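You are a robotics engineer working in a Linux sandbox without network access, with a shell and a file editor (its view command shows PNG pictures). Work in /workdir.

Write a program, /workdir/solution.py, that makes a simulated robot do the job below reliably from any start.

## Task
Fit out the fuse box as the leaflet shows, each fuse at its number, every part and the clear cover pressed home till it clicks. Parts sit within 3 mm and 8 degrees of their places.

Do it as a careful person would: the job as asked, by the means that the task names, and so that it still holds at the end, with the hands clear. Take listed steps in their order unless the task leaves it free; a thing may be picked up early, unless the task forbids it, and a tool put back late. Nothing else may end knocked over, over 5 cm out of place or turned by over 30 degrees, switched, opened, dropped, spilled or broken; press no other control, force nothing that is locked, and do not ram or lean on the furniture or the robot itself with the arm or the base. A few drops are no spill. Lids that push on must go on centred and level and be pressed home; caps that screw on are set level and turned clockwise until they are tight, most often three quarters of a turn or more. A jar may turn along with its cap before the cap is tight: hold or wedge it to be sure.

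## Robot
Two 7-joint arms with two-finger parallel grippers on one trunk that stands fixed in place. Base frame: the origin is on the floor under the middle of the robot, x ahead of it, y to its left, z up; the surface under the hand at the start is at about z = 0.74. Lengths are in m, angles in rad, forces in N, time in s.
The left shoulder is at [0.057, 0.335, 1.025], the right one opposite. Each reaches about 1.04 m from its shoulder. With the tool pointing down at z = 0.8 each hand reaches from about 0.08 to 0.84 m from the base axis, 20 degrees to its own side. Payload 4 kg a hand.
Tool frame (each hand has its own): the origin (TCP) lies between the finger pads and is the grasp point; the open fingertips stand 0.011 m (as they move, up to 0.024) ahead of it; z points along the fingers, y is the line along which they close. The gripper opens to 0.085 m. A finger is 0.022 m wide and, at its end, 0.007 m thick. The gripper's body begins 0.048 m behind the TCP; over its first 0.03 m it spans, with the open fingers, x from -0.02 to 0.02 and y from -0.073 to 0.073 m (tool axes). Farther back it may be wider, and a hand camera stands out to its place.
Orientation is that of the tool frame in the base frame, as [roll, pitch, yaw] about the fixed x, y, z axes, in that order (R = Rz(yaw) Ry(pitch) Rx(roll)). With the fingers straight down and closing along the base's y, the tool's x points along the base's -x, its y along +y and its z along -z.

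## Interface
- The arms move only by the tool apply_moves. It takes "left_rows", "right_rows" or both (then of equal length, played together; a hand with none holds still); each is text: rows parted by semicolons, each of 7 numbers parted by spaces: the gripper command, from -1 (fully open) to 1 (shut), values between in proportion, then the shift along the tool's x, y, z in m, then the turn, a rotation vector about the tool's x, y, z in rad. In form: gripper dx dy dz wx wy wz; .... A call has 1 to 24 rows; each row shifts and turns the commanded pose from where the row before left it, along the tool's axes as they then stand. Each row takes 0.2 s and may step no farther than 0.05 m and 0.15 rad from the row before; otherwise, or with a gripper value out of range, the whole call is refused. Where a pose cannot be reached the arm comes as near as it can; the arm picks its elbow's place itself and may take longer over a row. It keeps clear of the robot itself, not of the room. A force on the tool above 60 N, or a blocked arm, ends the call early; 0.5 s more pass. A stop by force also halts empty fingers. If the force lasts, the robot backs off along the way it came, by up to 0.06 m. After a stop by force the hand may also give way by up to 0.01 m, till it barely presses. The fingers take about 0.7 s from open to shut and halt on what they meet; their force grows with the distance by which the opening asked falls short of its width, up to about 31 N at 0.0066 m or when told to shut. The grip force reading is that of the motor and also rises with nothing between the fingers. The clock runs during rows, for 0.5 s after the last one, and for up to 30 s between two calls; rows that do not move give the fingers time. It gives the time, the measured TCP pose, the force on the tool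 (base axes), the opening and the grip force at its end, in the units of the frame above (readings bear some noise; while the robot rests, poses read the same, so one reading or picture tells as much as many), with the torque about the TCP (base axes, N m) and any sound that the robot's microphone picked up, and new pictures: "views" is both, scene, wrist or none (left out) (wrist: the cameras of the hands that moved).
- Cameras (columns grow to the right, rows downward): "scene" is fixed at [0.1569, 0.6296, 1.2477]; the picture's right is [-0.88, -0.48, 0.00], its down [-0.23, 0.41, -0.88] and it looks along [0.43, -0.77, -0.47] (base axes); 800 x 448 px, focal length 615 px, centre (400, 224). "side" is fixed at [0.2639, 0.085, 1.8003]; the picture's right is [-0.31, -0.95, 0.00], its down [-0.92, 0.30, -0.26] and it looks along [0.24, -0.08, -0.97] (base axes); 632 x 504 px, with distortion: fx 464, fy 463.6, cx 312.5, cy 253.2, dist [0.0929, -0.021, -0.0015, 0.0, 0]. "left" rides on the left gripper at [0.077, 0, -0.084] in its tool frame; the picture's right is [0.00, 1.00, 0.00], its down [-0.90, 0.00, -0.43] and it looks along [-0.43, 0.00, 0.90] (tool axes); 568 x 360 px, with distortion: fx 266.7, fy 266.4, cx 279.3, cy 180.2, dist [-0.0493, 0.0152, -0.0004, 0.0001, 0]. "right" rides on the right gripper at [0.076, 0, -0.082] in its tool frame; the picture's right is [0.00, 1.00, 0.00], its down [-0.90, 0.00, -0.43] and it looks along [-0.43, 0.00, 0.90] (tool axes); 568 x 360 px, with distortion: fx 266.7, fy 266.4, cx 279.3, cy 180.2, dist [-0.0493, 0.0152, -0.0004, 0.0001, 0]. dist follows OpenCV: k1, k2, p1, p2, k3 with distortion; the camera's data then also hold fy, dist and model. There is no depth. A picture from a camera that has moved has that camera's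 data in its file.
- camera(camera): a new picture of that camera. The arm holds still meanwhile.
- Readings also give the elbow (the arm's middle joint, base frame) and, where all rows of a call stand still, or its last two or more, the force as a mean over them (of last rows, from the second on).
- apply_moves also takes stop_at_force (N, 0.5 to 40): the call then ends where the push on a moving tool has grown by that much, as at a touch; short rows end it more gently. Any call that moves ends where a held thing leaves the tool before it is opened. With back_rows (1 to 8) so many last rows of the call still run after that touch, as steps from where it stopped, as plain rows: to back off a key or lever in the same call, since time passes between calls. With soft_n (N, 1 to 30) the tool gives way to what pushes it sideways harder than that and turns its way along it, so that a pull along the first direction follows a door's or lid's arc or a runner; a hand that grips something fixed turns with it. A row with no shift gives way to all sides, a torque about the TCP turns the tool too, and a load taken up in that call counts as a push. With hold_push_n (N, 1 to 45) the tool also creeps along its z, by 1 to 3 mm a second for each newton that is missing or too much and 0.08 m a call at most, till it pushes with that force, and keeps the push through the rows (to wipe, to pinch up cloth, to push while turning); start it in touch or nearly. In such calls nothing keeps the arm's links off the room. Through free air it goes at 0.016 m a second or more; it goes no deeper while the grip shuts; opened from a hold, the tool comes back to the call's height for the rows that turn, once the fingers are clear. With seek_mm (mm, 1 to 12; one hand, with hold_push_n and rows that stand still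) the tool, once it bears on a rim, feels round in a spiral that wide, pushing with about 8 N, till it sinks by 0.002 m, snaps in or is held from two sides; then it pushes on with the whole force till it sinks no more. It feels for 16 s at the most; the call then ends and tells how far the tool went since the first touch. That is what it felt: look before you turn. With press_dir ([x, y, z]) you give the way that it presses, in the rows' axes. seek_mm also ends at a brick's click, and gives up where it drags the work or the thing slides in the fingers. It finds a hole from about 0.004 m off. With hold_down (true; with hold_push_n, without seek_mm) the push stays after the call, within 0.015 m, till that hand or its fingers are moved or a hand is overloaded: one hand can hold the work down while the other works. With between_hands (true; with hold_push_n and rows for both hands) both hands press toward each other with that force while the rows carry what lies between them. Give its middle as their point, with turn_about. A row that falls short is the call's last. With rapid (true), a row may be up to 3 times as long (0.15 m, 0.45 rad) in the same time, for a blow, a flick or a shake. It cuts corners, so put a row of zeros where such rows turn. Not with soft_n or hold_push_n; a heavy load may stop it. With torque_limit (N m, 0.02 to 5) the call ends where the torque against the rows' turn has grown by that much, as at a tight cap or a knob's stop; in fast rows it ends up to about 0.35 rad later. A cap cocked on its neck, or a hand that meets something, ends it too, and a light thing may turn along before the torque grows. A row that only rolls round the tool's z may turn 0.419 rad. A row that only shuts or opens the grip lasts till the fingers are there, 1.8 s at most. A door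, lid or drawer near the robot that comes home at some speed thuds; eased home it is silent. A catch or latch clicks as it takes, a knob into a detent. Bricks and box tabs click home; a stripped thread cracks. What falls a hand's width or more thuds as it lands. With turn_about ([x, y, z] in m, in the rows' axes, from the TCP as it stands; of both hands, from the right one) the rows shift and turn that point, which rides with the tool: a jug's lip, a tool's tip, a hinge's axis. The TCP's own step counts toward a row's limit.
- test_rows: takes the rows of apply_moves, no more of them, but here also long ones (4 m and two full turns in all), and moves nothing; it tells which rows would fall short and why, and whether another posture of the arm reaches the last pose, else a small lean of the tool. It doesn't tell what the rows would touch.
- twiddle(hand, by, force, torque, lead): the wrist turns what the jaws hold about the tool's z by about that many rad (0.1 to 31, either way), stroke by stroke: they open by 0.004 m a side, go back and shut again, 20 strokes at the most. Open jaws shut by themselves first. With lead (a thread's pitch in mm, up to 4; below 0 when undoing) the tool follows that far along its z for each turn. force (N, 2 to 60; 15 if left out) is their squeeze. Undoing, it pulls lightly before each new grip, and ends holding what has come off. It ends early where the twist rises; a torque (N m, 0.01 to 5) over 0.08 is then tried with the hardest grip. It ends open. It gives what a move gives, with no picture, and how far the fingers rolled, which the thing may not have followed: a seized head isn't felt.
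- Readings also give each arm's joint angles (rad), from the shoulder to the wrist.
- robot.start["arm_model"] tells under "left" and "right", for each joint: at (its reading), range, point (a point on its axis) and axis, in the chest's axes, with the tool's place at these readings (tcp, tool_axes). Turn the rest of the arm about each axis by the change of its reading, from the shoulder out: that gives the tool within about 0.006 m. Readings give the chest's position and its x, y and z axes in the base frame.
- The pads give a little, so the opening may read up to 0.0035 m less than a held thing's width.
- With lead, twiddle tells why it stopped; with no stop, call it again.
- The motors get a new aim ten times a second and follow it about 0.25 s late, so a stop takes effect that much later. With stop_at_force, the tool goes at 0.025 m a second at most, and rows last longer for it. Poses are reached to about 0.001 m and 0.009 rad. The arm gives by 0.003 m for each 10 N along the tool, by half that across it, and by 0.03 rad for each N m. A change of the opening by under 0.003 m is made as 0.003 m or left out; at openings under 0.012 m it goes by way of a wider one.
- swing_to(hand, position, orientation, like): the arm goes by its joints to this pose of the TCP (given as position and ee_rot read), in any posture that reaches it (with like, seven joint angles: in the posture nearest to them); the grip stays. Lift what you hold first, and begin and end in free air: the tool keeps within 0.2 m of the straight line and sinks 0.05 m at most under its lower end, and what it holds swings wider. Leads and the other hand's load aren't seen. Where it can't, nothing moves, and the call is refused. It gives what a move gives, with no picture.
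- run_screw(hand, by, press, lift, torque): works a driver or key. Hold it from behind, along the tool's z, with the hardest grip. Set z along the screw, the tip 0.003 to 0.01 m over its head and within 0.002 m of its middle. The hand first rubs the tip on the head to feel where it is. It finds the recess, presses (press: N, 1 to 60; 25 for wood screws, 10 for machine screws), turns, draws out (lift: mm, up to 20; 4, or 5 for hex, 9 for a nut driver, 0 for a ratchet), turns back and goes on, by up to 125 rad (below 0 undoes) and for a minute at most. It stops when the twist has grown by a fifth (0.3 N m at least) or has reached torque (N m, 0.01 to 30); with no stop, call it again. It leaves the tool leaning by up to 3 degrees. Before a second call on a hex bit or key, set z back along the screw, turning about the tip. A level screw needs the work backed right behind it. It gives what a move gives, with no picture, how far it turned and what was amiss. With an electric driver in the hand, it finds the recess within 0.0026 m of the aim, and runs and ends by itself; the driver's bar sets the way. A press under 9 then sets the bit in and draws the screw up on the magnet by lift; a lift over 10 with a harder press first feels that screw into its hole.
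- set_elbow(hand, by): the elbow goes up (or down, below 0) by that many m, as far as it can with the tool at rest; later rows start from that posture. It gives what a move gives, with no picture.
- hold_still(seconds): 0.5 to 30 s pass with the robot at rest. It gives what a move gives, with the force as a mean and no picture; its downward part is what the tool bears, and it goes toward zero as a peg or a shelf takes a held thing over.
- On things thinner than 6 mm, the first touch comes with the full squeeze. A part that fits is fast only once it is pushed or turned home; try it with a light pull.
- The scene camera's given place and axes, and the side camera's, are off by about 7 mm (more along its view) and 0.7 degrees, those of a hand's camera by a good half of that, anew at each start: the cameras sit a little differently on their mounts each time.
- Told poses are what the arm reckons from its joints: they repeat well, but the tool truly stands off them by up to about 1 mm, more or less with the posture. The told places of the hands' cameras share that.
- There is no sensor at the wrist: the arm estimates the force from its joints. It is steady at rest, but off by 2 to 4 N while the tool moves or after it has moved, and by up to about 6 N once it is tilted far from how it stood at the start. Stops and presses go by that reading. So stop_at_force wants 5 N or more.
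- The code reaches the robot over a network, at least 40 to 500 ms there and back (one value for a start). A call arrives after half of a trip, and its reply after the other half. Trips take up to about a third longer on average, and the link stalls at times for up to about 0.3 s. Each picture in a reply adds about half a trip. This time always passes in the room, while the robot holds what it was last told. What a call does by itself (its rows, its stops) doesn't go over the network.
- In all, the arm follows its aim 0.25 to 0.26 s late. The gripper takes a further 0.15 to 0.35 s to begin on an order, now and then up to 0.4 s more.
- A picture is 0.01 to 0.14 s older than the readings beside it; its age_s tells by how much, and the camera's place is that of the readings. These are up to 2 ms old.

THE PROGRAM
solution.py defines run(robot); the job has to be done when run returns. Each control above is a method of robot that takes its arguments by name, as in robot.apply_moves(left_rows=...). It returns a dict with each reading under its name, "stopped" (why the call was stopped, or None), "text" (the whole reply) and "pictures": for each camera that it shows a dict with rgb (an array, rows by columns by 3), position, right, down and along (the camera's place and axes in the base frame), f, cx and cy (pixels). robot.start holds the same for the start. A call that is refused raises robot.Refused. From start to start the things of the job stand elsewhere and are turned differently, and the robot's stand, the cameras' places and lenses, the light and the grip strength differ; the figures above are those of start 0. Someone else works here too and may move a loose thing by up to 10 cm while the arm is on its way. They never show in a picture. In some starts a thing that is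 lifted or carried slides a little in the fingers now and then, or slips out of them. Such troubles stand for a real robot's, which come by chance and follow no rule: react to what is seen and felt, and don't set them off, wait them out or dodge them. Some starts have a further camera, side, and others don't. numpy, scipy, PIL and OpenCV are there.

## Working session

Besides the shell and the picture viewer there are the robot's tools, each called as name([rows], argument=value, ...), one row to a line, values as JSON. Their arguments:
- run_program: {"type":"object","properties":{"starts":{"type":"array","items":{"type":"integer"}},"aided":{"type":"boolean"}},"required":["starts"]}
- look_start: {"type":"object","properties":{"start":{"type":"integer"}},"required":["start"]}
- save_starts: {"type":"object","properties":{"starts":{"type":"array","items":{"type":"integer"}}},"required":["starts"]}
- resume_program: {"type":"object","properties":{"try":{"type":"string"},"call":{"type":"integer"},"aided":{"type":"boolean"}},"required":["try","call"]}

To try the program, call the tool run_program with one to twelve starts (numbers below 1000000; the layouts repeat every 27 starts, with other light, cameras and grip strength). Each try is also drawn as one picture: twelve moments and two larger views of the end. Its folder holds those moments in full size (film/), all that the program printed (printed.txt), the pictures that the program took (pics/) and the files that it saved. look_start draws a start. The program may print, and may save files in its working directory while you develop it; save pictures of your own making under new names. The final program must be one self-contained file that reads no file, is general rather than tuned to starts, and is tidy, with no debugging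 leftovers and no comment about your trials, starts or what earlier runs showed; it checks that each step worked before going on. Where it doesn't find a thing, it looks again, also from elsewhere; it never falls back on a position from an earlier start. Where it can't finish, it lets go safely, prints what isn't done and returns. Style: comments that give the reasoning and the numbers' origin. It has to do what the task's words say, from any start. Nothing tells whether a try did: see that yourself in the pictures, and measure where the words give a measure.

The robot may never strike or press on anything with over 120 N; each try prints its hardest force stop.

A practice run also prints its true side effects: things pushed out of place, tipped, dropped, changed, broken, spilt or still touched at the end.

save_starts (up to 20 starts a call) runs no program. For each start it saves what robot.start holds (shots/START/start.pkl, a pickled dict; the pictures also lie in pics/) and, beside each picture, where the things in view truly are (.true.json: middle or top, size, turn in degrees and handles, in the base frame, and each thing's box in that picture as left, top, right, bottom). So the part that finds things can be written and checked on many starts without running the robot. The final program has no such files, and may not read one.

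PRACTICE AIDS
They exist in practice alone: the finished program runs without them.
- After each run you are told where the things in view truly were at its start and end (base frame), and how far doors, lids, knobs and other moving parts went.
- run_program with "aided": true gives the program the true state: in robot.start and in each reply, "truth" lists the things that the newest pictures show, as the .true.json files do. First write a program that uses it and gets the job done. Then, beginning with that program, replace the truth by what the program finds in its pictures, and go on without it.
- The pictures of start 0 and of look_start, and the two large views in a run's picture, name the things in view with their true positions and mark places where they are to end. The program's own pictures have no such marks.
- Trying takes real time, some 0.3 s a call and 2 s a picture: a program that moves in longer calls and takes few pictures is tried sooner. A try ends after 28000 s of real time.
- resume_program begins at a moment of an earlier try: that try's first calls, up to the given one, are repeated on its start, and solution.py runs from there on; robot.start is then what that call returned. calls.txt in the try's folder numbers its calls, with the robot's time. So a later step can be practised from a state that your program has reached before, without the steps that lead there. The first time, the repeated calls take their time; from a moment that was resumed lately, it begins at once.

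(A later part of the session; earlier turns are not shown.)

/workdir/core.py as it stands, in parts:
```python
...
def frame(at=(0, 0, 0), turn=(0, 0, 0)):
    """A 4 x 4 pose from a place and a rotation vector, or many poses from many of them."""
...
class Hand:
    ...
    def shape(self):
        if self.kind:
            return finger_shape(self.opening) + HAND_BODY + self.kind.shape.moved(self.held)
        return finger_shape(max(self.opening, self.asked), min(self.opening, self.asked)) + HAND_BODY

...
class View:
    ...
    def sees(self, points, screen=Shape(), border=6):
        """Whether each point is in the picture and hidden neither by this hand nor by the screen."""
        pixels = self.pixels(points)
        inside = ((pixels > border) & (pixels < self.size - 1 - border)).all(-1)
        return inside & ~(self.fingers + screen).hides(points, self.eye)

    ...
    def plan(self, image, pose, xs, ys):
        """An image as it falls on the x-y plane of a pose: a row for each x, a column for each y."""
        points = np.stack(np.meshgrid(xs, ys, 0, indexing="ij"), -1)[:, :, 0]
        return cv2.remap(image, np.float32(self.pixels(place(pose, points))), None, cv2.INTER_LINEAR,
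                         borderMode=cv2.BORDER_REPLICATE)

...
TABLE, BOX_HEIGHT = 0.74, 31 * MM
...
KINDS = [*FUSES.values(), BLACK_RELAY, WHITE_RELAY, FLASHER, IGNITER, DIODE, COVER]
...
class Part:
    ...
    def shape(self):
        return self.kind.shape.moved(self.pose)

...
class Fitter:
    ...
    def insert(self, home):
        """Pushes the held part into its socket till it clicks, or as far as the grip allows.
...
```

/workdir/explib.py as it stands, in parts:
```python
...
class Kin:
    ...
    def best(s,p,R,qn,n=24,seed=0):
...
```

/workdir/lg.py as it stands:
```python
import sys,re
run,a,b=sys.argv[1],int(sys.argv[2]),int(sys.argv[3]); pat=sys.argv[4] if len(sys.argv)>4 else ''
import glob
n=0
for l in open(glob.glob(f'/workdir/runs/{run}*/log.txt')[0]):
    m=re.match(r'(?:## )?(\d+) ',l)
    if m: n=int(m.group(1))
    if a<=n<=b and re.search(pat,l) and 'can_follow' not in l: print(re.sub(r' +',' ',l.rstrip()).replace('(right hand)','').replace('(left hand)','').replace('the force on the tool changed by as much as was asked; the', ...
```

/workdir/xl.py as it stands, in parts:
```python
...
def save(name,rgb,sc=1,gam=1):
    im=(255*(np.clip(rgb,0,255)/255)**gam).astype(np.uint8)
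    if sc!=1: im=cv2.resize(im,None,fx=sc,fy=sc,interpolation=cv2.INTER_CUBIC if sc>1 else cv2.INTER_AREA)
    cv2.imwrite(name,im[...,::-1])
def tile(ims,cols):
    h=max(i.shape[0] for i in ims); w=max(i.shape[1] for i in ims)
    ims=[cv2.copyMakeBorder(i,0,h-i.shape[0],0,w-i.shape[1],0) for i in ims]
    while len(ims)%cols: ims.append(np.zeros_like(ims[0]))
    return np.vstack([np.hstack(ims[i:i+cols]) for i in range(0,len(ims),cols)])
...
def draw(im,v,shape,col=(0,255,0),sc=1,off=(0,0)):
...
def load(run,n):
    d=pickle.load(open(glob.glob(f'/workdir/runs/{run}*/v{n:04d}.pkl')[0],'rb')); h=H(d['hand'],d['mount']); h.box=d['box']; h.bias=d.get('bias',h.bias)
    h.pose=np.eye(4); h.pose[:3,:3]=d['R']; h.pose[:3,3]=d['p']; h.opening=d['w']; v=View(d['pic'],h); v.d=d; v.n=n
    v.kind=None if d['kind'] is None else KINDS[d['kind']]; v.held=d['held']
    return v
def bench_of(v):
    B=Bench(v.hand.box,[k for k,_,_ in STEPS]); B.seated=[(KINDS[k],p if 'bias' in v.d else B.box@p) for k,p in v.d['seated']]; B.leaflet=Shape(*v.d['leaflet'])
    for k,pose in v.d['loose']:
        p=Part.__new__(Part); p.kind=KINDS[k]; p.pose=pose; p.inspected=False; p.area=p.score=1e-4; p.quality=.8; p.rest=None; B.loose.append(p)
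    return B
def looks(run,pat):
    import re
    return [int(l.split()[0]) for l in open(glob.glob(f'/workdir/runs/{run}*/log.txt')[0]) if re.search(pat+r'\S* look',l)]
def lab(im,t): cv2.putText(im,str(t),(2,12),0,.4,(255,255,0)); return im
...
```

View /workdir/tmp/a.png

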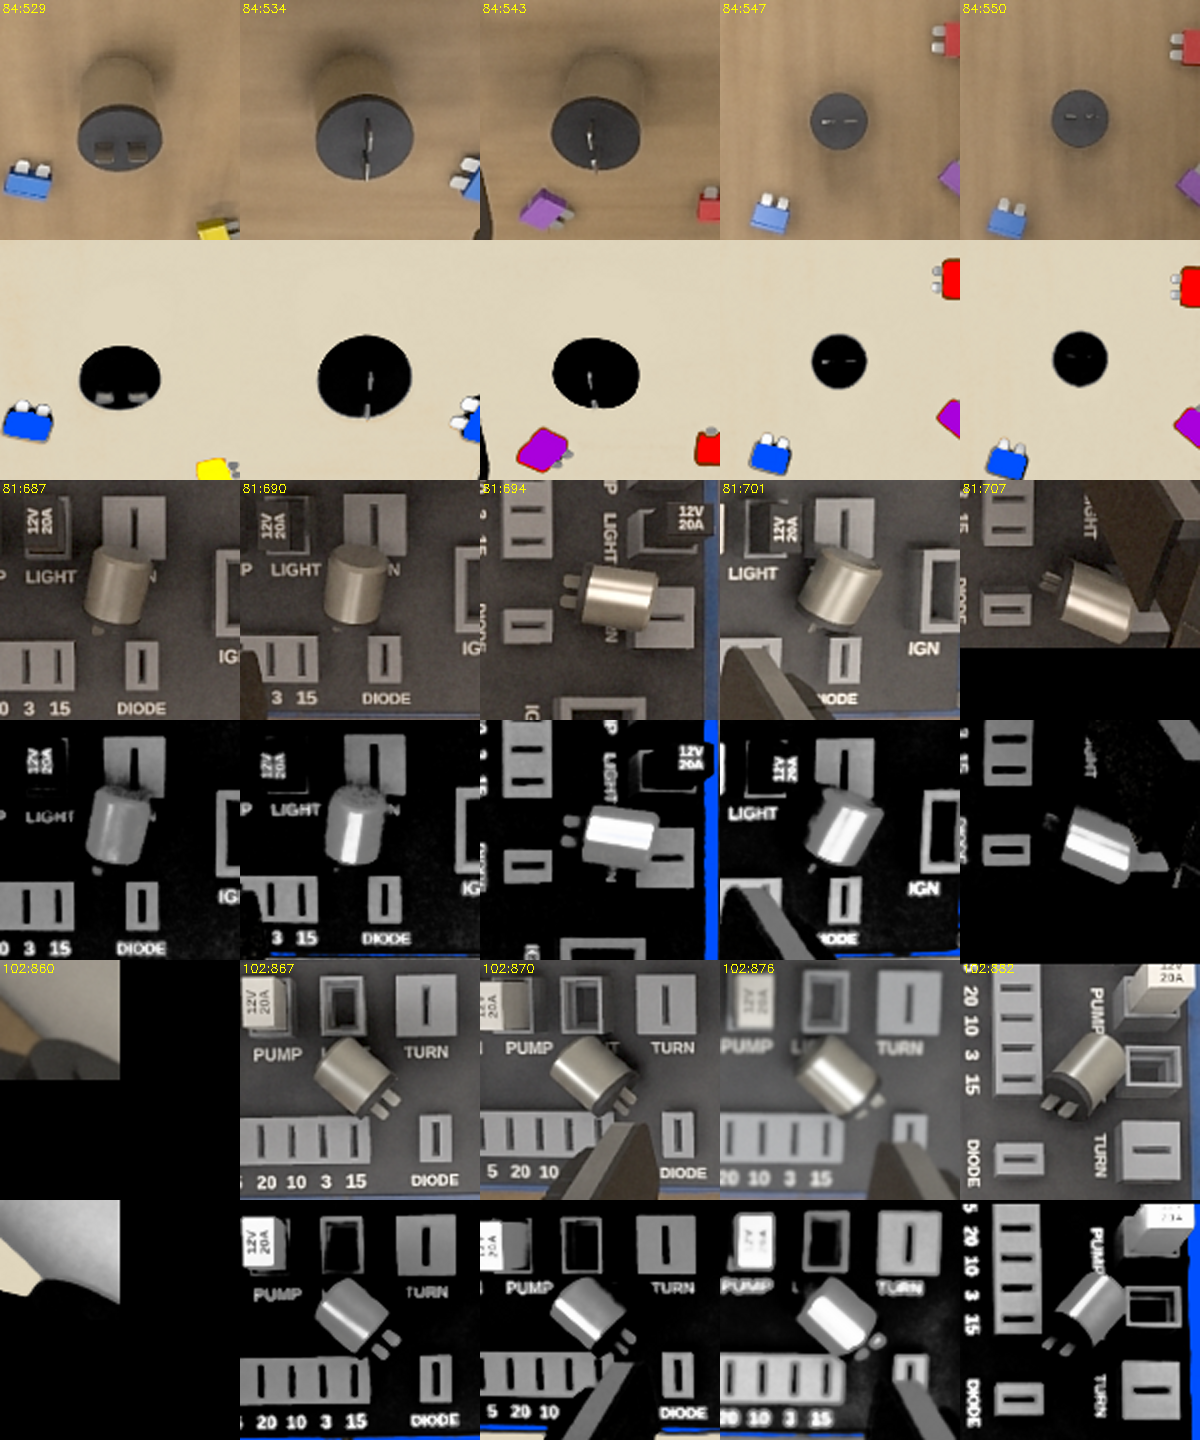

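```bash
cd /workdir && python lg.py 035_start97 1318 1400 'look|track|inspected|new|gone|grips|chosen|##|take |touch|let_go ' | cut -c1-150 | head -24; python lg.py 035_start98 945 1025 'look|track|inspected|new|gone|grips|chosen|##|take |touch|let_go ' | cut -c1-150 | head -24; python lg.py 035_start102 1467 1530 'look|track|inspected|new|gone|grips|chosen|##|take |touch|let_go ' | cut -c1-150 | head -24;  python lg.py 035_start84 1422 1660 'track|inspected|new|gone|grips|chosen|##' | cut -c1-150 | head -34
```

```text
## 1318 t=2218 cpu=163 real=3655 DROP red 10 A fuse [-28.9 23.8 36.4]
1319 2219s persist/insert/let_go r 1 [568.3 -25.8 834.2] w27.6 F [-3. -0. -1.]
## 1320 t=2221 cpu=163 real=3660 red 10 A fuse: dropped on purpose
 grips left 16 1.1 axis 0 off 0 lean 0 tilt 0 open 32 tiplow 741.2 aside -0 0.2s
 grips right 16 1.1 axis 0 off 0 lean 0 tilt 0 open 32 tiplow 741.2 aside -0 0.2s
1329 persist/fetch/approach look
 track True red 10 A fuse [388.1 194. 742.9] flat head -67 cant 0 q 0.86 cr 0 moved [-0.4 0.6 -0. ] 0.0
 chosen axis 0 off 0 lean 0 tilt 0 open 32 tiplow 741.2 aside 0 at [387.1 195.2 766.1]
1331 2254s persist/fetch/touch_down l 12 6 [388.2 195.8 763.1] w31.6 F [ 0. -0. 1.]
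1332 2255s persist/fetch/take l 1 [387.7 196.6 763.9] w19.6 F [-0. 2. 4.]
1342 2273s persist/fetch/lay_down/touch_down l 6 6 [407.7 53.8 763.9] w19.6 F [ 0. 1. -2.] in row 6 : TOUCH c
1343 2275s persist/fetch/lay_down/let_go l 1 [407.8 53.8 763.9] w27.6 F [ 0. 1. -2.]
1345 persist/fetch/lay_down look
 new red 10 A fuse [408.7 51.8 743. ] flat head -2 cant 0 q 0.89 cr 0
1353 persist/pick/approach look
 track True red 10 A fuse [407.9 50.4 743. ] flat head -2 cant 0 q 0.89 cr 0 moved [-0.8 -1.4 0. ] 0.1
 chosen axis 0 off 0 lean 60 tilt -0 open 32 tiplow 740.6 aside -7 at [407.3 30.9 761.9]
1355 2298s persist/pick/touch_down r 6 6 [407.7 30.8 760.9] w31.6 F [-1. -2. 0.] in row 6 : TOUCH
1356 2299s persist/pick/take r 1 [407.8 30.8 761.3] w19.6 F [-1. -2. 1.]
1367 persist/insert look truth-model [-1.5 0.5 -1.6] red ten amp fuse yaw 89.0 tilt 2 | model yaw -1 tilt 0
## 1395 t=2369 cpu=165 real=3943 red 10 A fuse: it does not go in
1400 2378s persist/lay_down/touch_down r 6 6 [408. 33.4 762. ] w19.6 F [-1. -2. 2.] in row 6 : TOUCH
## 945 t=1612 cpu=103 real=2710 DROP red 10 A fuse [-28.4 23.6 36.5]
946 1614s persist/insert/let_go r 1 [517.7 -62.4 833.9] w28.3 F [1. 2. 1.]
## 947 t=1615 cpu=103 real=2714 red 10 A fuse: dropped on purpose
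 grips left 16 1.1 axis 0 off 0 lean 0 tilt 0 open 32 tiplow 740.9 aside 4 0.1s
 grips right 8 6.3 axis 0 off 0 lean 40 tilt 0 open 32 tiplow 740.7 aside -8 0.1s
958 persist/fetch/approach look
 track True red 10 A fuse [700.4 154.3 742.6] flat head -102 cant 0 q 0.87 cr 0 moved [-3.5 2.3 0. ] 0.3
 chosen axis 0 off 0 lean 0 tilt 0 open 32 tiplow 740.9 aside 4 at [705.7 152.6 765.9]
960 1649s persist/fetch/touch_down l 12 6 [706.1 153.3 763.8] w31.7 F [-0. 1. 3.]
961 1651s persist/fetch/take l 1 [707. 152.8 764.5] w19.7 F [-2. 2. 5.]
971 1668s persist/fetch/lay_down/touch_down l 6 6 [398.6 28. 764.3] w19.7 F [1. 1. 0.] in row 6 : TOUCH c
972 1669s persist/fetch/lay_down/let_go l 1 [398.7 27.9 764.3] w27.6 F [ 1. 1. -0.]
974 persist/fetch/lay_down look
 new red 10 A fuse [395.8 24.5 742.7] flat head -0 cant 0 q 0.88 cr 0
982 persist/pick/approach look
 track True red 10 A fuse [397.8 21. 742.7] flat head -3 cant 0 q 0.88 cr 0 moved [ 2. -3.5 0. ] 2.1
 chosen axis 0 off 0 lean 60 tilt -0 open 32 tiplow 740.3 aside -7 at [396.9 1.6 761.6]
984 1689s persist/pick/touch_down r 6 6 [396.8 1.4 760.9] w31.2 F [4. 1. 1.] in row 6 : TOUCH
985 1691s persist/pick/take r 1 [396.6 1.5 761.2] w19.7 F [2. 1. 2.]
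996 persist/insert look truth-model [ 1.1 -0.5 -3.1] red ten amp fuse yaw 90.0 tilt 2 | model yaw -0 tilt 0
## 1023 t=1761 cpu=105 real=2972 red 10 A fuse: it does not go in
## 1467 t=2145 cpu=185 real=3404 DROP blue 15 A fuse [-1.1 39.4 36.4]
1468 2146s persist/insert/let_go r 1 [546. 2.1 833.5] w27.5 F [ 1. 0. -1.]
## 1469 t=2147 cpu=185 real=3407 blue 15 A fuse: dropped on purpose
1473 persist/locate/survey_view look
 new blue 15 A fuse [597.3 21.4 769.5] up head 152 cant 90 q 0.86 cr 1
1480 persist/locate/inspect look
1485 persist/locate/inspect look
1489 persist/locate/inspect look
 inspected blue 15 A fuse -> blue 15 A fuse [597.1 21.9 771.8] free head -28 cant 86 q 0.78 cr 1
 grips left 16 17.0 axis 1 off 35 lean 4 tilt 4 open 21 tiplow 764.1 aside 11 1.0s
 grips right 16 17.0 axis 1 off 35 lean 4 tilt 4 open 21 tiplow 764.1 aside 11 0.8s
1494 persist/fetch/approach look
 track True blue 15 A fuse [597.2 22.5 771.8] free head -23 cant 86 q 0.78 cr 1 moved [ 0.1 0.6 -0. ] 4.7
 chosen axis 1 off 35 lean 4 tilt 4 open 21 tiplow 764.1 aside 11 at [585.7 22.1 791.4]
1496 2184s persist/fetch/touch_down l 13 6 [584.3 17.7 805.6] w24.5 F [ 0. -1. 3.] in row 7 : TOUCH c
1497 2186s persist/fetch/touch_down l 9 6 [584.5 16.3 805.1] w24.5 F [ 1. -3. 4.] in row 5 : TOUCH c
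1498 2188s persist/fetch/touch_down l 9 6 [585. 17.3 805. ] w24.5 F [-1. -1. 4.] in row 6 : TOUCH c
## 1498 t=2188 cpu=190 real=3472 blue 15 A fuse: the fingers met something on the way down
1502 persist/locate/inspect look
1505 persist/locate/inspect look
1509 persist/locate/inspect look
 inspected blue 15 A fuse -> blue 15 A fuse [591.6 10.5 771.1] free head -91 cant 88 q 0.77 cr 1
 grips left 16 4.5 axis 0 off 0 lean 5 tilt -5 open 32 tiplow 764.5 aside -8 0.8s
 grips right 16 4.5 axis 0 off 0 lean 5 tilt -5 open 32 tiplow 764.5 aside -8 0.8s
## 1422 t=2048 cpu=229 real=3478 DROP red 10 A fuse [-5.6 23.9 36.7]
## 1424 t=2050 cpu=229 real=3482 red 10 A fuse: dropped on purpose
 grips right 16 1.1 axis 0 off 0 lean 0 tilt 0 open 32 tiplow 740.8 aside -0 0.1s
 grips left 16 1.1 axis 0 off 0 lean 0 tilt 0 open 32 tiplow 740.8 aside -0 0.1s
 track True red 10 A fuse [454.3 81.7 742.6] flat head 90 cant 0 q 0.86 cr 0 moved [ 0.2 -0.5 0. ] 0.2
 chosen axis 0 off 0 lean 0 tilt -0 open 32 tiplow 740.8 aside 0 at [454.3 81.7 764.4]
 new red 10 A fuse [356.8 -56.2 742.6] flat head 19 cant 0 q 0.88 cr 0
 track True red 10 A fuse [357.3 -56.7 742.6] flat head 19 cant 0 q 0.88 cr 0 moved [ 0.5 -0.5 -0. ] 0.5
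 chosen axis 0 off 0 lean 60 tilt -0 open 32 tiplow 740.2 aside -7 at [363.5 -75.2 761.5]
## 1472 t=2116 cpu=231 real=3602 red 10 A fuse is home
 grips left 16 1.1 axis 0 off 0 lean 0 tilt 0 open 32 tiplow 740.8 aside -0 0.1s
 grips right 16 1.1 axis 0 off 0 lean 0 tilt 0 open 32 tiplow 740.8 aside -0 0.1s
 track True orange 5 A fuse [450.4 181.1 742.5] flat head -8 cant 0 q 0.86 cr 0 moved [ 0.2 -0.7 -0. ] 0.1
 chosen axis 0 off 0 lean 0 tilt -0 open 32 tiplow 740.8 aside -0 at [450.7 180.3 766.4]
 new orange 5 A fuse [ 375.9 -117.2 742.7] flat head 1 cant 0 q 0.83 cr 0
 track True orange 5 A fuse [ 376.3 -117.2 742.7] flat head 1 cant 0 q 0.83 cr 0 moved [0.4 0.1 0. ] 0.4
 chosen axis 0 off 0 lean 60 tilt -0 open 32 tiplow 740.3 aside -7 at [ 376.5 -136.6 761.6]
## 1512 t=2174 cpu=233 real=3706 DROP orange 5 A fuse [-18.7 7.7 36.3]
## 1514 t=2177 cpu=233 real=3709 orange 5 A fuse: dropped on purpose
 new orange 5 A fuse [ 431.1 -111. 749.7] edge head -91 cant 90 q 0.57 cr 0
 inspected orange 5 A fuse -> orange 5 A fuse [ 431.7 -111.1 749.7] edge head -89 cant 90 q 0.79 cr 0
 grips right 16 4.3 axis 2 off 0 lean 40 tilt -0 open 32 tiplow 740.8 aside 4 0.1s
 grips left 16 4.3 axis 2 off 0 lean 40 tilt -0 open 32 tiplow 740.8 aside 4 0.1s
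 track True orange 5 A fuse [ 431.7 -109.7 749.7] edge head -90 cant 90 q 0.79 cr 0 moved [0.1 1.4 0. ] 1.7
 chosen axis 2 off 0 lean 40 tilt -0 open 32 tiplow 740.8 aside 4 at [ 435.1 -101.4 765.9]
 new flasher [392. -2.1 753.8] flat head -162 cant 23 q 0.70 cr 0 roll 39
 new orange 5 A fuse [ 376.7 -117.3 742.7] flat head 7 cant 0 q 0.84 cr 0
 track True orange 5 A fuse [ 376.3 -117.8 742.7] flat head 6 cant 0 q 0.84 cr 0 moved [-0.4 -0.5 0. ] 0.9
 chosen axis 0 off 0 lean 60 tilt -0 open 32 tiplow 740.3 aside -7 at [ 378.5 -137.1 761.6]
## 1579 t=2263 cpu=237 real=3866 orange 5 A fuse is home
 grips right 16 1.1 axis 0 off 0 lean 0 tilt 0 open 32 tiplow 740.9 aside 0 0.1s
 grips left 16 1.1 axis 0 off 0 lean 0 tilt 0 open 32 tiplow 740.9 aside 0 0.1s
 track True yellow 20 A fuse [436.8 -53.4 742.6] flat head -72 cant 0 q 0.92 cr 0 moved [-0.4 -0.7 0. ] 1.5
 chosen axis 0 off 0 lean 0 tilt -0 open 32 tiplow 740.9 aside 0 at [436.8 -53.4 764.5]
```

```bash
cd /workdir && python lg.py 035_start92 880 900 'look|new' | cut -c1-150;  python lg.py 035_start84 1620 1665 'look|track|inspected|new|gone|grips|chosen|##' | cut -c1-150; python - <<'EOF'
import sys; sys.path.insert(0,'/workdir')
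from xl import *
for run,n in (('97',1329),('98',958)):
    v=load('035_start'+run,n); print([(KINDS[k].name,(p[:3,3]*1e3).round()) for k,p in v.d['loose']])
EOF
```

```text
884 persist/locate/survey_view look
887 persist/locate/survey_view look
891 persist/locate/survey_view look
898 persist/locate/survey_view look
## 1624 t=2326 cpu=238 real=3974 yellow 20 A fuse is home
 grips left 16 4.4 axis 0 off 0 lean 20 tilt 0 open 32 tiplow 740.5 aside -8 0.1s
 grips right 0 [] 0.0s
1632 persist/fetch/approach look
 track False red 10 A fuse [793.5 544.8 742.3] flat head -161 cant 0 q 0.77 cr 0 moved [29.9 68.2 0. ] 72.6
## 1632 t=2338 cpu=239 real=3994 red 10 A fuse: it does not lie as was thought
1636 persist/locate/inspect look
1640 persist/locate/inspect look
1644 persist/locate/inspect look
 inspected red 10 A fuse -> None
1649 persist/locate/survey_view look
 gone cover [933.8 469.3 753. ] up head 93 cant 0 q 0.72 cr 0
 new flasher [941.4 483.8 753.5] flat head -92 cant 2 q 0.58 cr 0 roll -48
 new red 10 A fuse [829.3 466.7 749.3] edge head -79 cant 90 q 0.78 cr 0
 new red 10 A fuse [632.5 467. 749.3] edge head 91 cant 90 q 0.69 cr 0
1652 persist/locate/inspect look
1655 persist/locate/inspect look
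1659 persist/locate/inspect look
 gone flasher [941.4 483.8 753.5] flat head -92 cant 2 q 0.58 cr 0 roll -48
 inspected red 10 A fuse -> None
1664 persist/locate/inspect look
[('cover', array([732., 163., 754.])), ('white relay', array([ 510., -527.,  748.])), ('purple 3 A fuse', array([647., 178., 743.])), ('blue 15 A fuse', array([743., 318., 743.])), ('red 10 A fuse', array([389., 193., 743.])), ('orange 5 A fuse', array([408., 236., 743.])), ('yellow 20 A fuse', array([578., 119., 761.])), ('red 10 A fuse', array([844., 523., 743.])), ('red 10 A fuse', array([533., 521., 743.])), ('red 10 A fuse', array([394., 522., 743.])), ('black relay', array([238.,  -2., 748.]))]
[('cover', array([846., 157., 753.])), ('red 10 A fuse', array([367., 526., 742.])), ('yellow 20 A fuse', array([447.,  75., 743.])), ('blue 15 A fuse', array([701., 196., 743.])), ('red 10 A fuse', array([836., 523., 742.])), ('red 10 A fuse', array([704., 152., 743.])), ('orange 5 A fuse', array([416., 313., 743.])), ('purple 3 A fuse', array([629., 161., 760.])), ('red 10 A fuse', array([721., 517., 753.]))]
```

```bash
cd /workdir && python - <<'EOF'
import sys; sys.path.insert(0,'/workdir')
from xl import *
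ims=[]
for run,ns in (('84',(1632,1649)),('92',(891,898))):
    for n in ns:
        v=load('035_start'+run,n); B=bench_of(v); im=v.rgb.copy()
        for p in B.loose: draw(im,v,p.shape())
        ims.append(lab(im,f'{run}:{n}'))
save('tmp/a.png',tile(ims,2))
EOF
```

```text
(no output)
```

View /workdir/tmp/a.png

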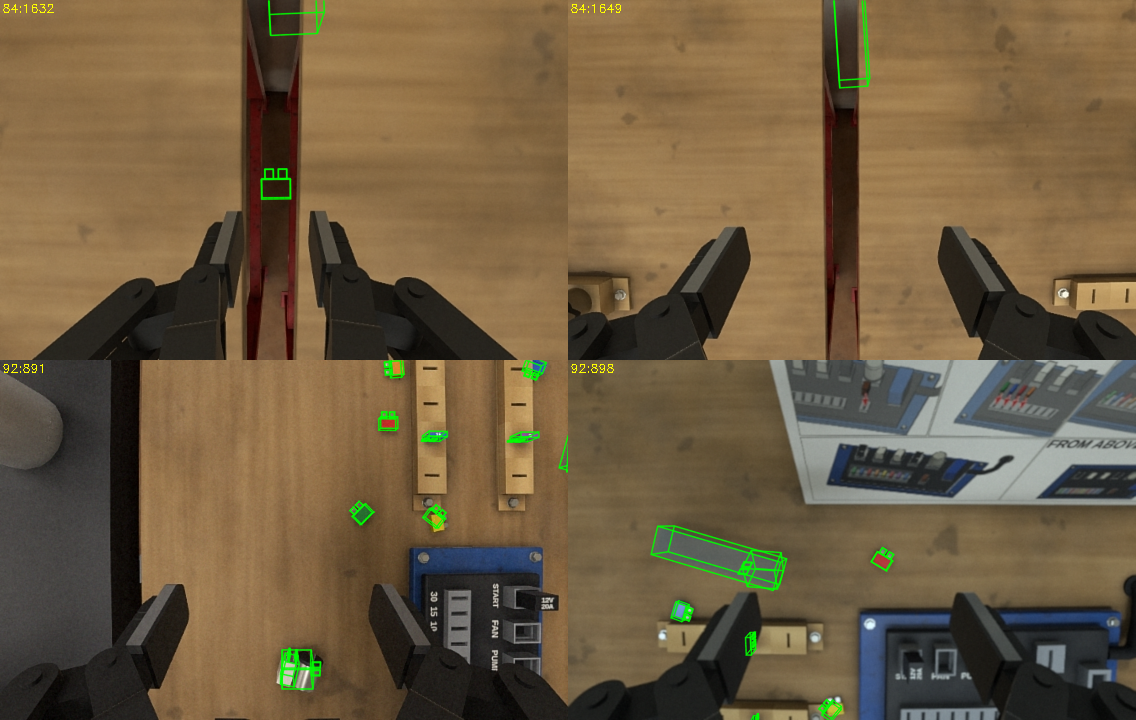

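```bash
cd /workdir && cat > tmp/o1.py <<'EOF'
import sys; sys.path.insert(0,'/workdir')
from xl import *
ims=[]
for run in sys.argv[1:]:
    xs,ys=np.arange(1.1,.1,-.004),np.arange(.8,-.95,-.004); acc=np.zeros((len(xs),len(ys),3)); best=np.full(acc.shape[:2],9.)
    P=np.stack(np.meshgrid(xs,ys,TABLE,indexing='ij'),-1)[:,:,0]
    for n in looks(run,'survey_view')[:45:1]:
        v=load(run,n); ok=v.sees(P.reshape(-1,3)).reshape(best.shape); d=np.linalg.norm((P-v.eye)[...,:2],axis=-1); m=ok&(d<best)
        acc[m]=v.plan(v.rgb,frame(Z*TABLE),xs,ys)[m]; best[m]=d[m]
    im=np.uint8(acc); b=v.hand.box[:3,3]
    for y in (b[1]+.57,b[1]-.655): c=int((.8-y)/.004); im[::3,c]=(0,255,0)
    im[int((1.1-.265)/.004),::3]=(0,255,0)
    ims.append(lab(im,f'{run} {b[:2]}'))
save('tmp/a.png',tile(ims,3))
EOF
python tmp/o1.py 035_start84 035_start92 035_start97 035_start86 035_start99 035_start102
```

```text
(no output)
```

View /workdir/tmp/a.png

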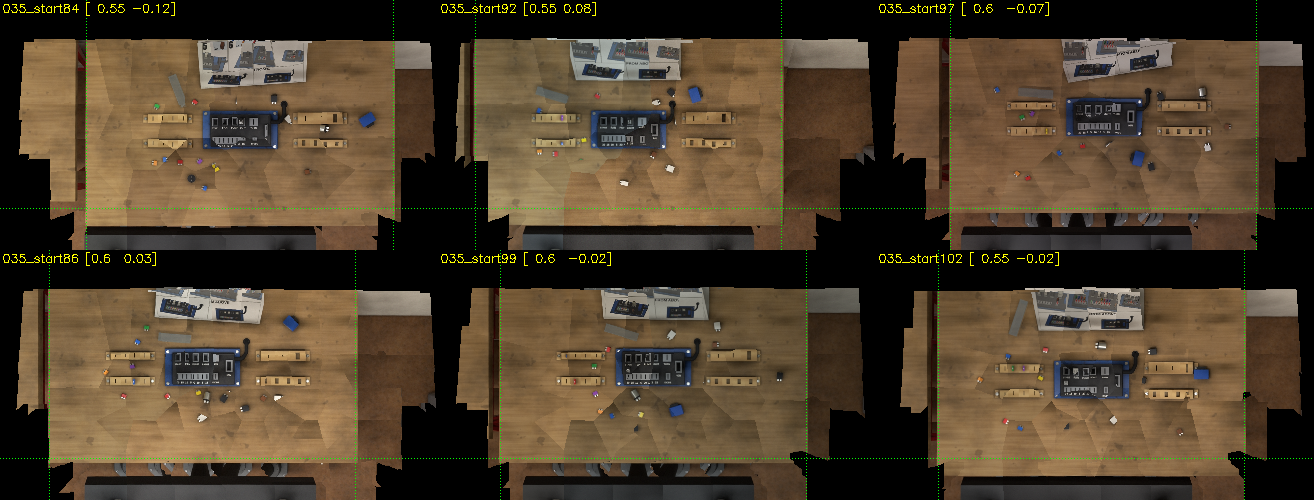

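```bash
cd /workdir && grep "^##" runs/035_start100/log.txt | tail -14 | cut -c1-120; python lg.py 035_start100 1420 1500 'look|track|inspected|new|gone|chosen|##|take |touch|let_go |insert|press' | grep -v follow | cut -c1-160 | head -60
```

```text
## 1302 t=2108 cpu=135 real=3323 DROP orange 5 A fuse [-25.4   8.3  36.5]
## 1304 t=2111 cpu=135 real=3326 orange 5 A fuse: dropped on purpose
## 1370 t=2214 cpu=141 real=3497 orange 5 A fuse is home
## 1417 t=2289 cpu=143 real=3620 yellow 20 A fuse is home
## 1453 t=2344 cpu=143 real=3717 red 10 A fuse is home
## 1506 t=2432 cpu=145 real=3860 purple 3 A fuse is home
## 1547 t=2501 cpu=146 real=3976 blue 15 A fuse: it slipped out of the fingers
## 1566 t=2531 cpu=148 real=4022 blue 15 A fuse: it does not lie as was thought
## 1651 t=2669 cpu=151 real=4270 blue 15 A fuse: it does not go in
## 1690 t=2730 cpu=152 real=4389 blue 15 A fuse is home
## 1730 t=2805 cpu=154 real=4512 DROP cover [-1.1  0.3 22. ]
## 1732 t=2807 cpu=154 real=4516 cover: dropped on purpose
## 1781 t=2883 cpu=157 real=4629 Traceback (most recent call last):
## 1781 t=2883 cpu=157 real=4629 end
1427 persist/pick/approach look
 track True red 10 A fuse [413. 232. 742.3] flat head 50 cant 0 q 0.85 cr 0 moved [0.6 0.5 0. ] 0.2
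 chosen axis 0 off 0 lean 60 tilt -0 open 32 tiplow 739.8 aside -7 at [427.8 219.4 761.2]
1429 2308s persist/pick/touch_down r 6 6 [427.9 219. 760.7] w32.0 F [-1. 0. 4.] in row 6 : TOUCH
1430 2309s persist/pick/take r 1 [428. 219. 761.2] w19.5 F [-2. -0. 4.]
1440 persist/insert look truth-model [ 0.5 0.2 -0.1] red ten amp fuse yaw -91.0 tilt 2 | model yaw 180 tilt 0
1443 2326s persist/insert r 3 [545.8 -11.8 808.1] w19.5 F [-0. 1. 1.] foot [ -0.3 -23.4 10.8]
1444 2327s persist/insert r 1 [545.7 -12.6 808.9] w19.5 F [-0. 0. 2.] foot [ -0.7 -24.4 11.4]
1445 2329s persist/insert/push r 6 7 [545.8 -11.8 804.5] w19.5 F [-1. 0. 6.] foot [ -0.7 -23.6 7.1]
1446 2331s persist/insert/push r 6 14 [546. -12.2 801.6] w19.5 F [ 0. 1. 13.] foot [ -0.3 -23.7 4.3]
1447 2334s persist/insert/wiggle/push r 13 14 [545.3 -12.1 798.1] w19.5 F [ 2. 2. 13.] foot [ -1. -23.6 0.8] heard: snap
1448 2336s persist/let_go r 1 [545.2 -12.1 797.9] w27.5 F [1. 1. 4.]
1450 2339s persist/press r 4 [547.4 5.4 833.9] w0.0 F [-0. 0. -1.]
1451 2340s persist/press r 1 [546. 6.6 815. ] w0.0 F [-1. -0. 2.]
1452 2342s persist/press/push r 6 16 [544.4 6.3 807.5] w0.0 F [ 1. 0. 16.]
1453 2344s persist/press/rise r 2 [544.7 6.6 852.2] w0.0 F [-1. 0. 1.]
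## 1453 t=2344 cpu=143 real=3717 red 10 A fuse is home
1462 persist/fetch/approach look
 track True purple 3 A fuse [684.7 240.8 742.2] flat head -27 cant 0 q 0.89 cr 0 moved [-0.1 0.8 -0. ] 0.7
 chosen axis 0 off 0 lean 0 tilt 0 open 32 tiplow 740.5 aside 0 at [685. 242. 765.8]
1464 2365s persist/fetch/touch_down l 13 6 [685.3 241.5 763. ] w32.0 F [1. 0. 4.]
1465 2367s persist/fetch/take l 1 [686.1 241.4 764. ] w19.5 F [ 1. -0. 5.]
1472 2377s persist/fetch/lay_down/touch_down l 6 6 [397.4 61.9 766.3] w19.5 F [ 4. -1. 0.] in row 5 : TOUCH c
1473 2378s persist/fetch/lay_down/let_go l 1 [397. 62.6 766.3] w27.5 F [ 4. -2. -1.]
1475 persist/fetch/lay_down look
 new purple 3 A fuse [396.6 61.1 742.6] flat head -1 cant 0 q 0.90 cr 0
1483 persist/pick/approach look
 track True purple 3 A fuse [396.4 60.2 742.6] flat head -1 cant 0 q 0.90 cr 0 moved [-0.2 -0.9 0. ] 0.4
 chosen axis 0 off 0 lean 60 tilt -0 open 32 tiplow 740.2 aside -7 at [396.2 40.8 761.5]
1485 2399s persist/pick/touch_down r 6 6 [396.6 40.8 760.6] w32.0 F [-1. 2. 3.] in row 6 : TOUCH
1486 2401s persist/pick/take r 1 [396.7 40.9 761. ] w19.5 F [-1. 2. 3.]
1493 persist/insert look truth-model [ 1.5 0.6 -1.8] purple three amp fuse yaw -90.0 tilt 2 | model yaw 180 tilt 0
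1496 2414s persist/insert r 3 [546.3 -28.3 808. ] w19.5 F [-1. -0. 3.] foot [ 0.2 -39.8 11.2]
1497 2415s persist/insert r 1 [545.9 -28.3 808.3] w19.5 F [0. 1. 2.] foot [ -0.2 -40.2 11.3]
1498 2417s persist/insert/push r 6 7 [546.3 -27.7 805.1] w19.5 F [ 0. -0. 6.] foot [ 0.2 -39.5 8.1]
1499 2419s persist/insert/push r 6 14 [546.2 -28.4 802.3] w19.5 F [ 0. -0. 13.] foot [ 0.3 -40. 5.5]
1500 2422s persist/insert/wiggle/push r 13 14 [546.2 -28.2 798.8] w19.5 F [ 2. 2. 14.] foot [ 0.3 -39.7 2. ] heard: snap
```

```bash
cd /workdir && python lg.py 035_start100 1500 1690 'look|track|inspected|new|gone|chosen|##|take|touch|let_go |insert|press|heard' | grep -v -e follow -e survey_view | cut -c1-160 | head -100
```

```text
1500 2422s persist/insert/wiggle/push r 13 14 [546.2 -28.2 798.8] w19.5 F [ 2. 2. 14.] foot [ 0.3 -39.7 2. ] heard: snap
1501 2425s persist/let_go r 1 [546.2 -28.2 799. ] w27.5 F [-1. 1. 2.]
1503 2427s persist/press r 4 [546.5 -9.2 834.2] w0.0 F [ 0. 0. -0.]
1504 2428s persist/press r 1 [546.2 -9.2 814.2] w0.0 F [-1. 1. 2.]
1505 2430s persist/press/push r 6 16 [544.7 -10.4 807.5] w0.0 F [ 1. 2. 16.]
1506 2432s persist/press/rise r 2 [544.9 -10.8 852.5] w0.0 F [-0. 2. 0.]
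## 1506 t=2432 cpu=145 real=3860 purple 3 A fuse is home
1514 persist/fetch/approach look
 track True blue 15 A fuse [681. 375.5 742. ] flat head 72 cant 0 q 0.91 cr 0 moved [-0.5 0.1 0. ] 0.3
 chosen axis 0 off 0 lean 0 tilt -0 open 32 tiplow 740.2 aside 0 at [681.4 376.7 765.5]
1516 2451s persist/fetch/touch_down l 12 6 [681.2 377. 763.3] w31.7 F [ 2. -1. 0.] in row 12 : TOUCH
1517 2452s persist/fetch/take l 1 [681.4 377.1 764.1] w19.5 F [ 2. -0. 2.]
1518 2454s persist/fetch/take/draw_up l 1 14 [680.8 377.7 774.8] w19.5 F [ 2. -0. -0.]
1519 2456s persist/fetch/take/draw_up/rise l 2 [680.5 377. 809.5] w19.5 F [ 1. -2. 0.]
1524 2464s persist/fetch/lay_down/touch_down l 6 6 [397. 61.8 764.1] w19.5 F [ 2. -2. -0.] in row 6 : TOUCH c
1525 2466s persist/fetch/lay_down/let_go l 1 [397.5 62.5 764.2] w27.5 F [ 2. -1. -1.]
1527 persist/fetch/lay_down look
 new blue 15 A fuse [397. 60.3 742.6] flat head 0 cant 0 q 0.87 cr 0
1535 persist/pick/approach look
 track True blue 15 A fuse [397.5 59.9 742.6] flat head -1 cant 0 q 0.87 cr 0 moved [ 0.5 -0.4 0. ] 1.0
 chosen axis 0 off 0 lean 60 tilt -0 open 32 tiplow 740.2 aside -7 at [397.2 40.4 761.5]
1537 2488s persist/pick/touch_down r 6 6 [397.5 40.4 760.8] w32.0 F [-1. -0. 2.] in row 6 : TOUCH
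1538 2490s persist/pick/take r 1 [397.5 40.5 761.2] w19.5 F [-1. -0. 2.]
1539 2491s persist/pick/take/draw_up r 1 14 [397.2 39.9 772.6] w19.5 F [-2. 2. -1.]
1540 2492s persist/pick/take/draw_up/rise r 2 [396.8 40.2 806.2] w19.5 F [ 0. 0. -0.]
1545 persist/insert look truth-model [ 0.7 0.8 -0.8] blue fifteen amp fuse yaw -91.0 tilt 2 | model yaw 179 tilt 0
## 1547 t=2501 cpu=146 real=3976 blue 15 A fuse: it slipped out of the fingers
 new blue 15 A fuse [488.8 74.1 742.6] flat head -56 cant 0 q 0.81 cr 0
1566 persist/fetch/approach look
 track False blue 15 A fuse [488.6 72.6 742.6] flat head -35 cant 0 q 0.81 cr 0 moved [-0.2 -1.6 0. ] 21.3
## 1566 t=2531 cpu=148 real=4022 blue 15 A fuse: it does not lie as was thought
1572 persist/locate/inspect look
1577 persist/locate/inspect look
1584 persist/locate/inspect look
 inspected blue 15 A fuse -> blue 15 A fuse [488.5 72.8 742.6] flat head -37 cant 0 q 0.80 cr 0
1592 persist/fetch/approach look
 track True blue 15 A fuse [488.7 72.7 742.6] flat head -35 cant 0 q 0.80 cr 0 moved [ 0.3 -0.1 0. ] 2.0
 chosen axis 2 off 18 lean 0 tilt -0 open 33 tiplow 741.0 aside -4 at [485.7 76.6 764.4]
1594 2576s persist/fetch/touch_down r 13 6 [485.4 76.6 762.8] w33.3 F [0. 1. 2.] in row 13 : TOUCH
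1595 2578s persist/fetch/take r 1 [485.8 76.7 763.9] w19.5 F [0. 1. 3.]
1596 2579s persist/fetch/take/draw_up r 1 14 [486.1 76.2 774.4] w19.5 F [-1. 2. -2.]
1597 2580s persist/fetch/take/draw_up/rise r 2 [485.7 76.2 809.1] w19.5 F [-0. 1. -0.]
1601 2585s persist/fetch/lay_down/touch_down r 6 6 [392.7 64.7 763.6] w19.5 F [1. 1. 3.] in row 6 : TOUCH
1602 2586s persist/fetch/lay_down/let_go r 1 [392.7 64.7 763.6] w27.5 F [1. 1. 2.]
1604 persist/fetch/lay_down look
 new blue 15 A fuse [399. 60.9 742.6] flat head -0 cant 0 q 0.92 cr 0
1610 persist/pick/approach look
 track True blue 15 A fuse [398.9 60.4 742.6] flat head -1 cant 0 q 0.92 cr 0 moved [-0.1 -0.5 0. ] 0.3
 chosen axis 0 off 0 lean 60 tilt -0 open 32 tiplow 740.2 aside -7 at [398.7 41. 761.5]
1612 2603s persist/pick/touch_down r 6 6 [399. 40.8 760.6] w31.7 F [-1. 1. 3.] in row 6 : TOUCH
1613 2604s persist/pick/take r 1 [399.2 40.8 760.9] w19.5 F [-2. 2. 2.]
1614 2606s persist/pick/take/draw_up r 1 14 [398.6 40.5 772.7] w19.5 F [-0. 1. -2.]
1615 2607s persist/pick/take/draw_up/rise r 2 [397.6 41.1 806. ] w19.5 F [-0. 2. -1.]
1624 persist/insert look truth-model [-0.5 0.7 -1. ] blue fifteen amp fuse yaw -90.0 tilt 2 | model yaw 0 tilt 0
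1627 2626s persist/insert r 3 [545.9 -5.4 810. ] w19.5 F [-0. 1. 5.] foot [ -0.4 -54.8 12.8]
1628 2627s persist/insert r 1 [546. -5.5 809.9] w19.5 F [0. 1. 9.] foot [ -0.4 -55. 12.8]
1629 2629s persist/insert/push r 6 7 [546. -5.7 809.9] w19.5 F [1. 1. 7.] foot [ -0.4 -55.2 12.8]
1630 2631s persist/insert/push r 6 14 [545.9 -5.8 809.6] w19.5 F [ 1. 1. 14.] foot [ -0.3 -55.3 12.5]
1631 2634s persist/insert/wiggle/push r 13 14 [546.3 -5.8 809.5] w19.5 F [ 1. 2. 14.] foot [ 0.1 -55.3 12.4]
1632 2636s persist/insert/rise r 2 [545.5 -6.8 814.1] w19.5 F [ 0. 2. -1.] foot [ -1. -56.3 17. ]
1633 2637s persist/insert r 1 [546.4 -7.4 810.1] w19.5 F [-2. 2. 3.] foot [ 0.1 -56.9 13. ]
1634 2638s persist/insert r 1 [546.5 -7.5 809.8] w19.5 F [-3. 2. 7.] foot [ 0.2 -57. 12.7]
1635 2640s persist/insert/push r 6 7 [546.3 -7.7 809.8] w19.5 F [-1. 1. 6.] foot [ 0.1 -57.1 12.6]
1636 2642s persist/insert/push r 6 14 [546.4 -7.8 809.4] w19.5 F [-1. 1. 15.] foot [ 0.5 -57.1 12.2]
1637 2645s persist/insert/wiggle/push r 13 14 [546.9 -7.7 809.2] w19.5 F [ 1. 1. 15.] foot [ 1. -57. 12.]
1638 2646s persist/insert/rise r 2 [545.3 -8. 811.9] w19.5 F [ 1. 2. -1.] foot [ -1. -57.3 14.6]
1639 2647s persist/insert r 1 [547.4 -6.8 810.1] w19.5 F [-2. 2. 4.] foot [ 0.9 -56.3 13. ]
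1640 2648s persist/insert r 1 [548.3 -5.3 808.5] w19.5 F [-0. 2. 5.] foot [ 2.2 -54.7 11.3]
1641 2650s persist/insert/push r 6 7 [548.4 -5.3 808.5] w19.5 F [-1. 2. 7.] foot [ 2.3 -54.7 11.3]
1642 2652s persist/insert/push r 6 14 [548.1 -5.2 808.1] w19.5 F [-2. 2. 14.] foot [ 2.2 -54.6 10.9]
1643 2655s persist/insert/wiggle/push r 13 14 [548.1 -5.2 807.7] w19.5 F [-2. 2. 16.] foot [ 2.1 -54.6 10.5]
1644 2657s persist/insert/rise r 2 [547.9 -6. 810. ] w19.5 F [ 0. 4. -7.] foot [ 1.6 -55.5 12.9]
1645 2658s persist/insert r 1 [546.3 -6.4 812.2] w19.5 F [ 3. 2. -1.] foot [ 0.1 -55.8 15.1]
1646 2659s persist/insert r 1 [545.7 -3.3 812.7] w19.5 F [4. 2. 6.] foot [ -0.4 -52.6 15.5]
1647 2661s persist/insert/push r 6 7 [545.5 -2.2 812.2] w19.5 F [4. 2. 7.] foot [ -0.6 -51.5 15. ]
1648 2662s persist/insert/push r 6 14 [544.2 -1.1 809.7] w19.5 F [ 2. 5. 13.] foot [ -1.9 -50.4 12.5]
1649 2666s persist/insert/wiggle/push r 13 14 [543.5 -1. 809. ] w19.5 F [ 3. 4. 13.] foot [ -2.6 -50.3 11.8]
1650 2667s persist/insert/rise r 2 [542.7 -2.8 812.9] w19.5 F [-1. 4. -0.] foot [ -3.7 -52.1 15.7] heard: pop
1651 2669s persist/insert r 4 [437.3 -7.3 834.5] w19.5 F [ 0. 3. -2.] foot [-109.1 -57.5 37.4]
## 1651 t=2669 cpu=151 real=4270 blue 15 A fuse: it does not go in
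1656 2676s persist/lay_down/touch_down r 6 6 [396.6 12.5 761.2] w19.5 F [-2. 1. 4.] in row 6 : TOUCH
1657 2678s persist/lay_down/let_go r 1 [396.6 12.5 761.1] w27.5 F [-2. 1. 3.]
1659 persist/lay_down look
 new blue 15 A fuse [396.1 33.3 742.6] flat head -0 cant 0 q 0.89 cr 0
1663 persist/pick/approach look
 track True blue 15 A fuse [396.4 33.4 742.6] flat head -2 cant 0 q 0.89 cr 0 moved [0.3 0.1 0. ] 1.7
 chosen axis 0 off 0 lean 60 tilt -0 open 32 tiplow 740.2 aside -7 at [395.7 14. 761.5]
1665 2687s persist/pick/touch_down r 6 6 [396.2 14.2 760.6] w31.7 F [-1. 1. 4.] in row 6 : TOUCH
1666 2688s persist/pick/take r 1 [396.1 14.3 761. ] w19.5 F [-2. 1. 4.]
1667 2690s persist/pick/take/draw_up r 1 14 [395.9 13.6 773. ] w19.5 F [-0. 1. 0.]
1668 2691s persist/pick/take/draw_up/rise r 2 [396.1 14.1 805.7] w19.5 F [-1. 1. -1.]
1676 persist/insert look truth-model [-1.4 0.9 -1.4] blue fifteen amp fuse yaw -91.0 tilt 4 | model yaw -0 tilt 0
1679 2707s persist/insert r 3 [545.5 -6.6 807.7] w19.5 F [-0. 1. 1.] foot [ -0.8 -56.1 11. ]
1680 2708s persist/insert r 1 [545.8 -6.6 807.6] w19.5 F [-1. 2. 2.] foot [ -0.6 -56.3 11.1]
1681 2710s persist/insert/push r 6 7 [547.1 -6.4 803.2] w19.5 F [0. 2. 8.] foot [ 0.6 -56. 6.6]
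1682 2712s persist/insert/push r 6 14 [546.9 -6.3 802.9] w19.5 F [ 1. 2. 15.] foot [ 0.4 -55.9 6.3]
1683 2716s persist/insert/wiggle/push r 13 14 [547.7 -6.3 801.9] w19.5 F [ 2. 3. 13.] foot [ 1.3 -55.9 5.3]
1684 2719s persist/insert/wiggle/push r 13 19.599999999999998 [547.1 -6.5 797.7] w19.5 F [ 5. 5. 19.] foot [ 0.9 -56. 1. ] heard: snap
1685 2721s persist/let_go r 1 [547. -6.5 797.7] w27.5 F [1. 2. 0.]
1687 2726s persist/press r 22 [545.5 -16.1 821.2] w0.0 F [-1. 2. 1.]
```

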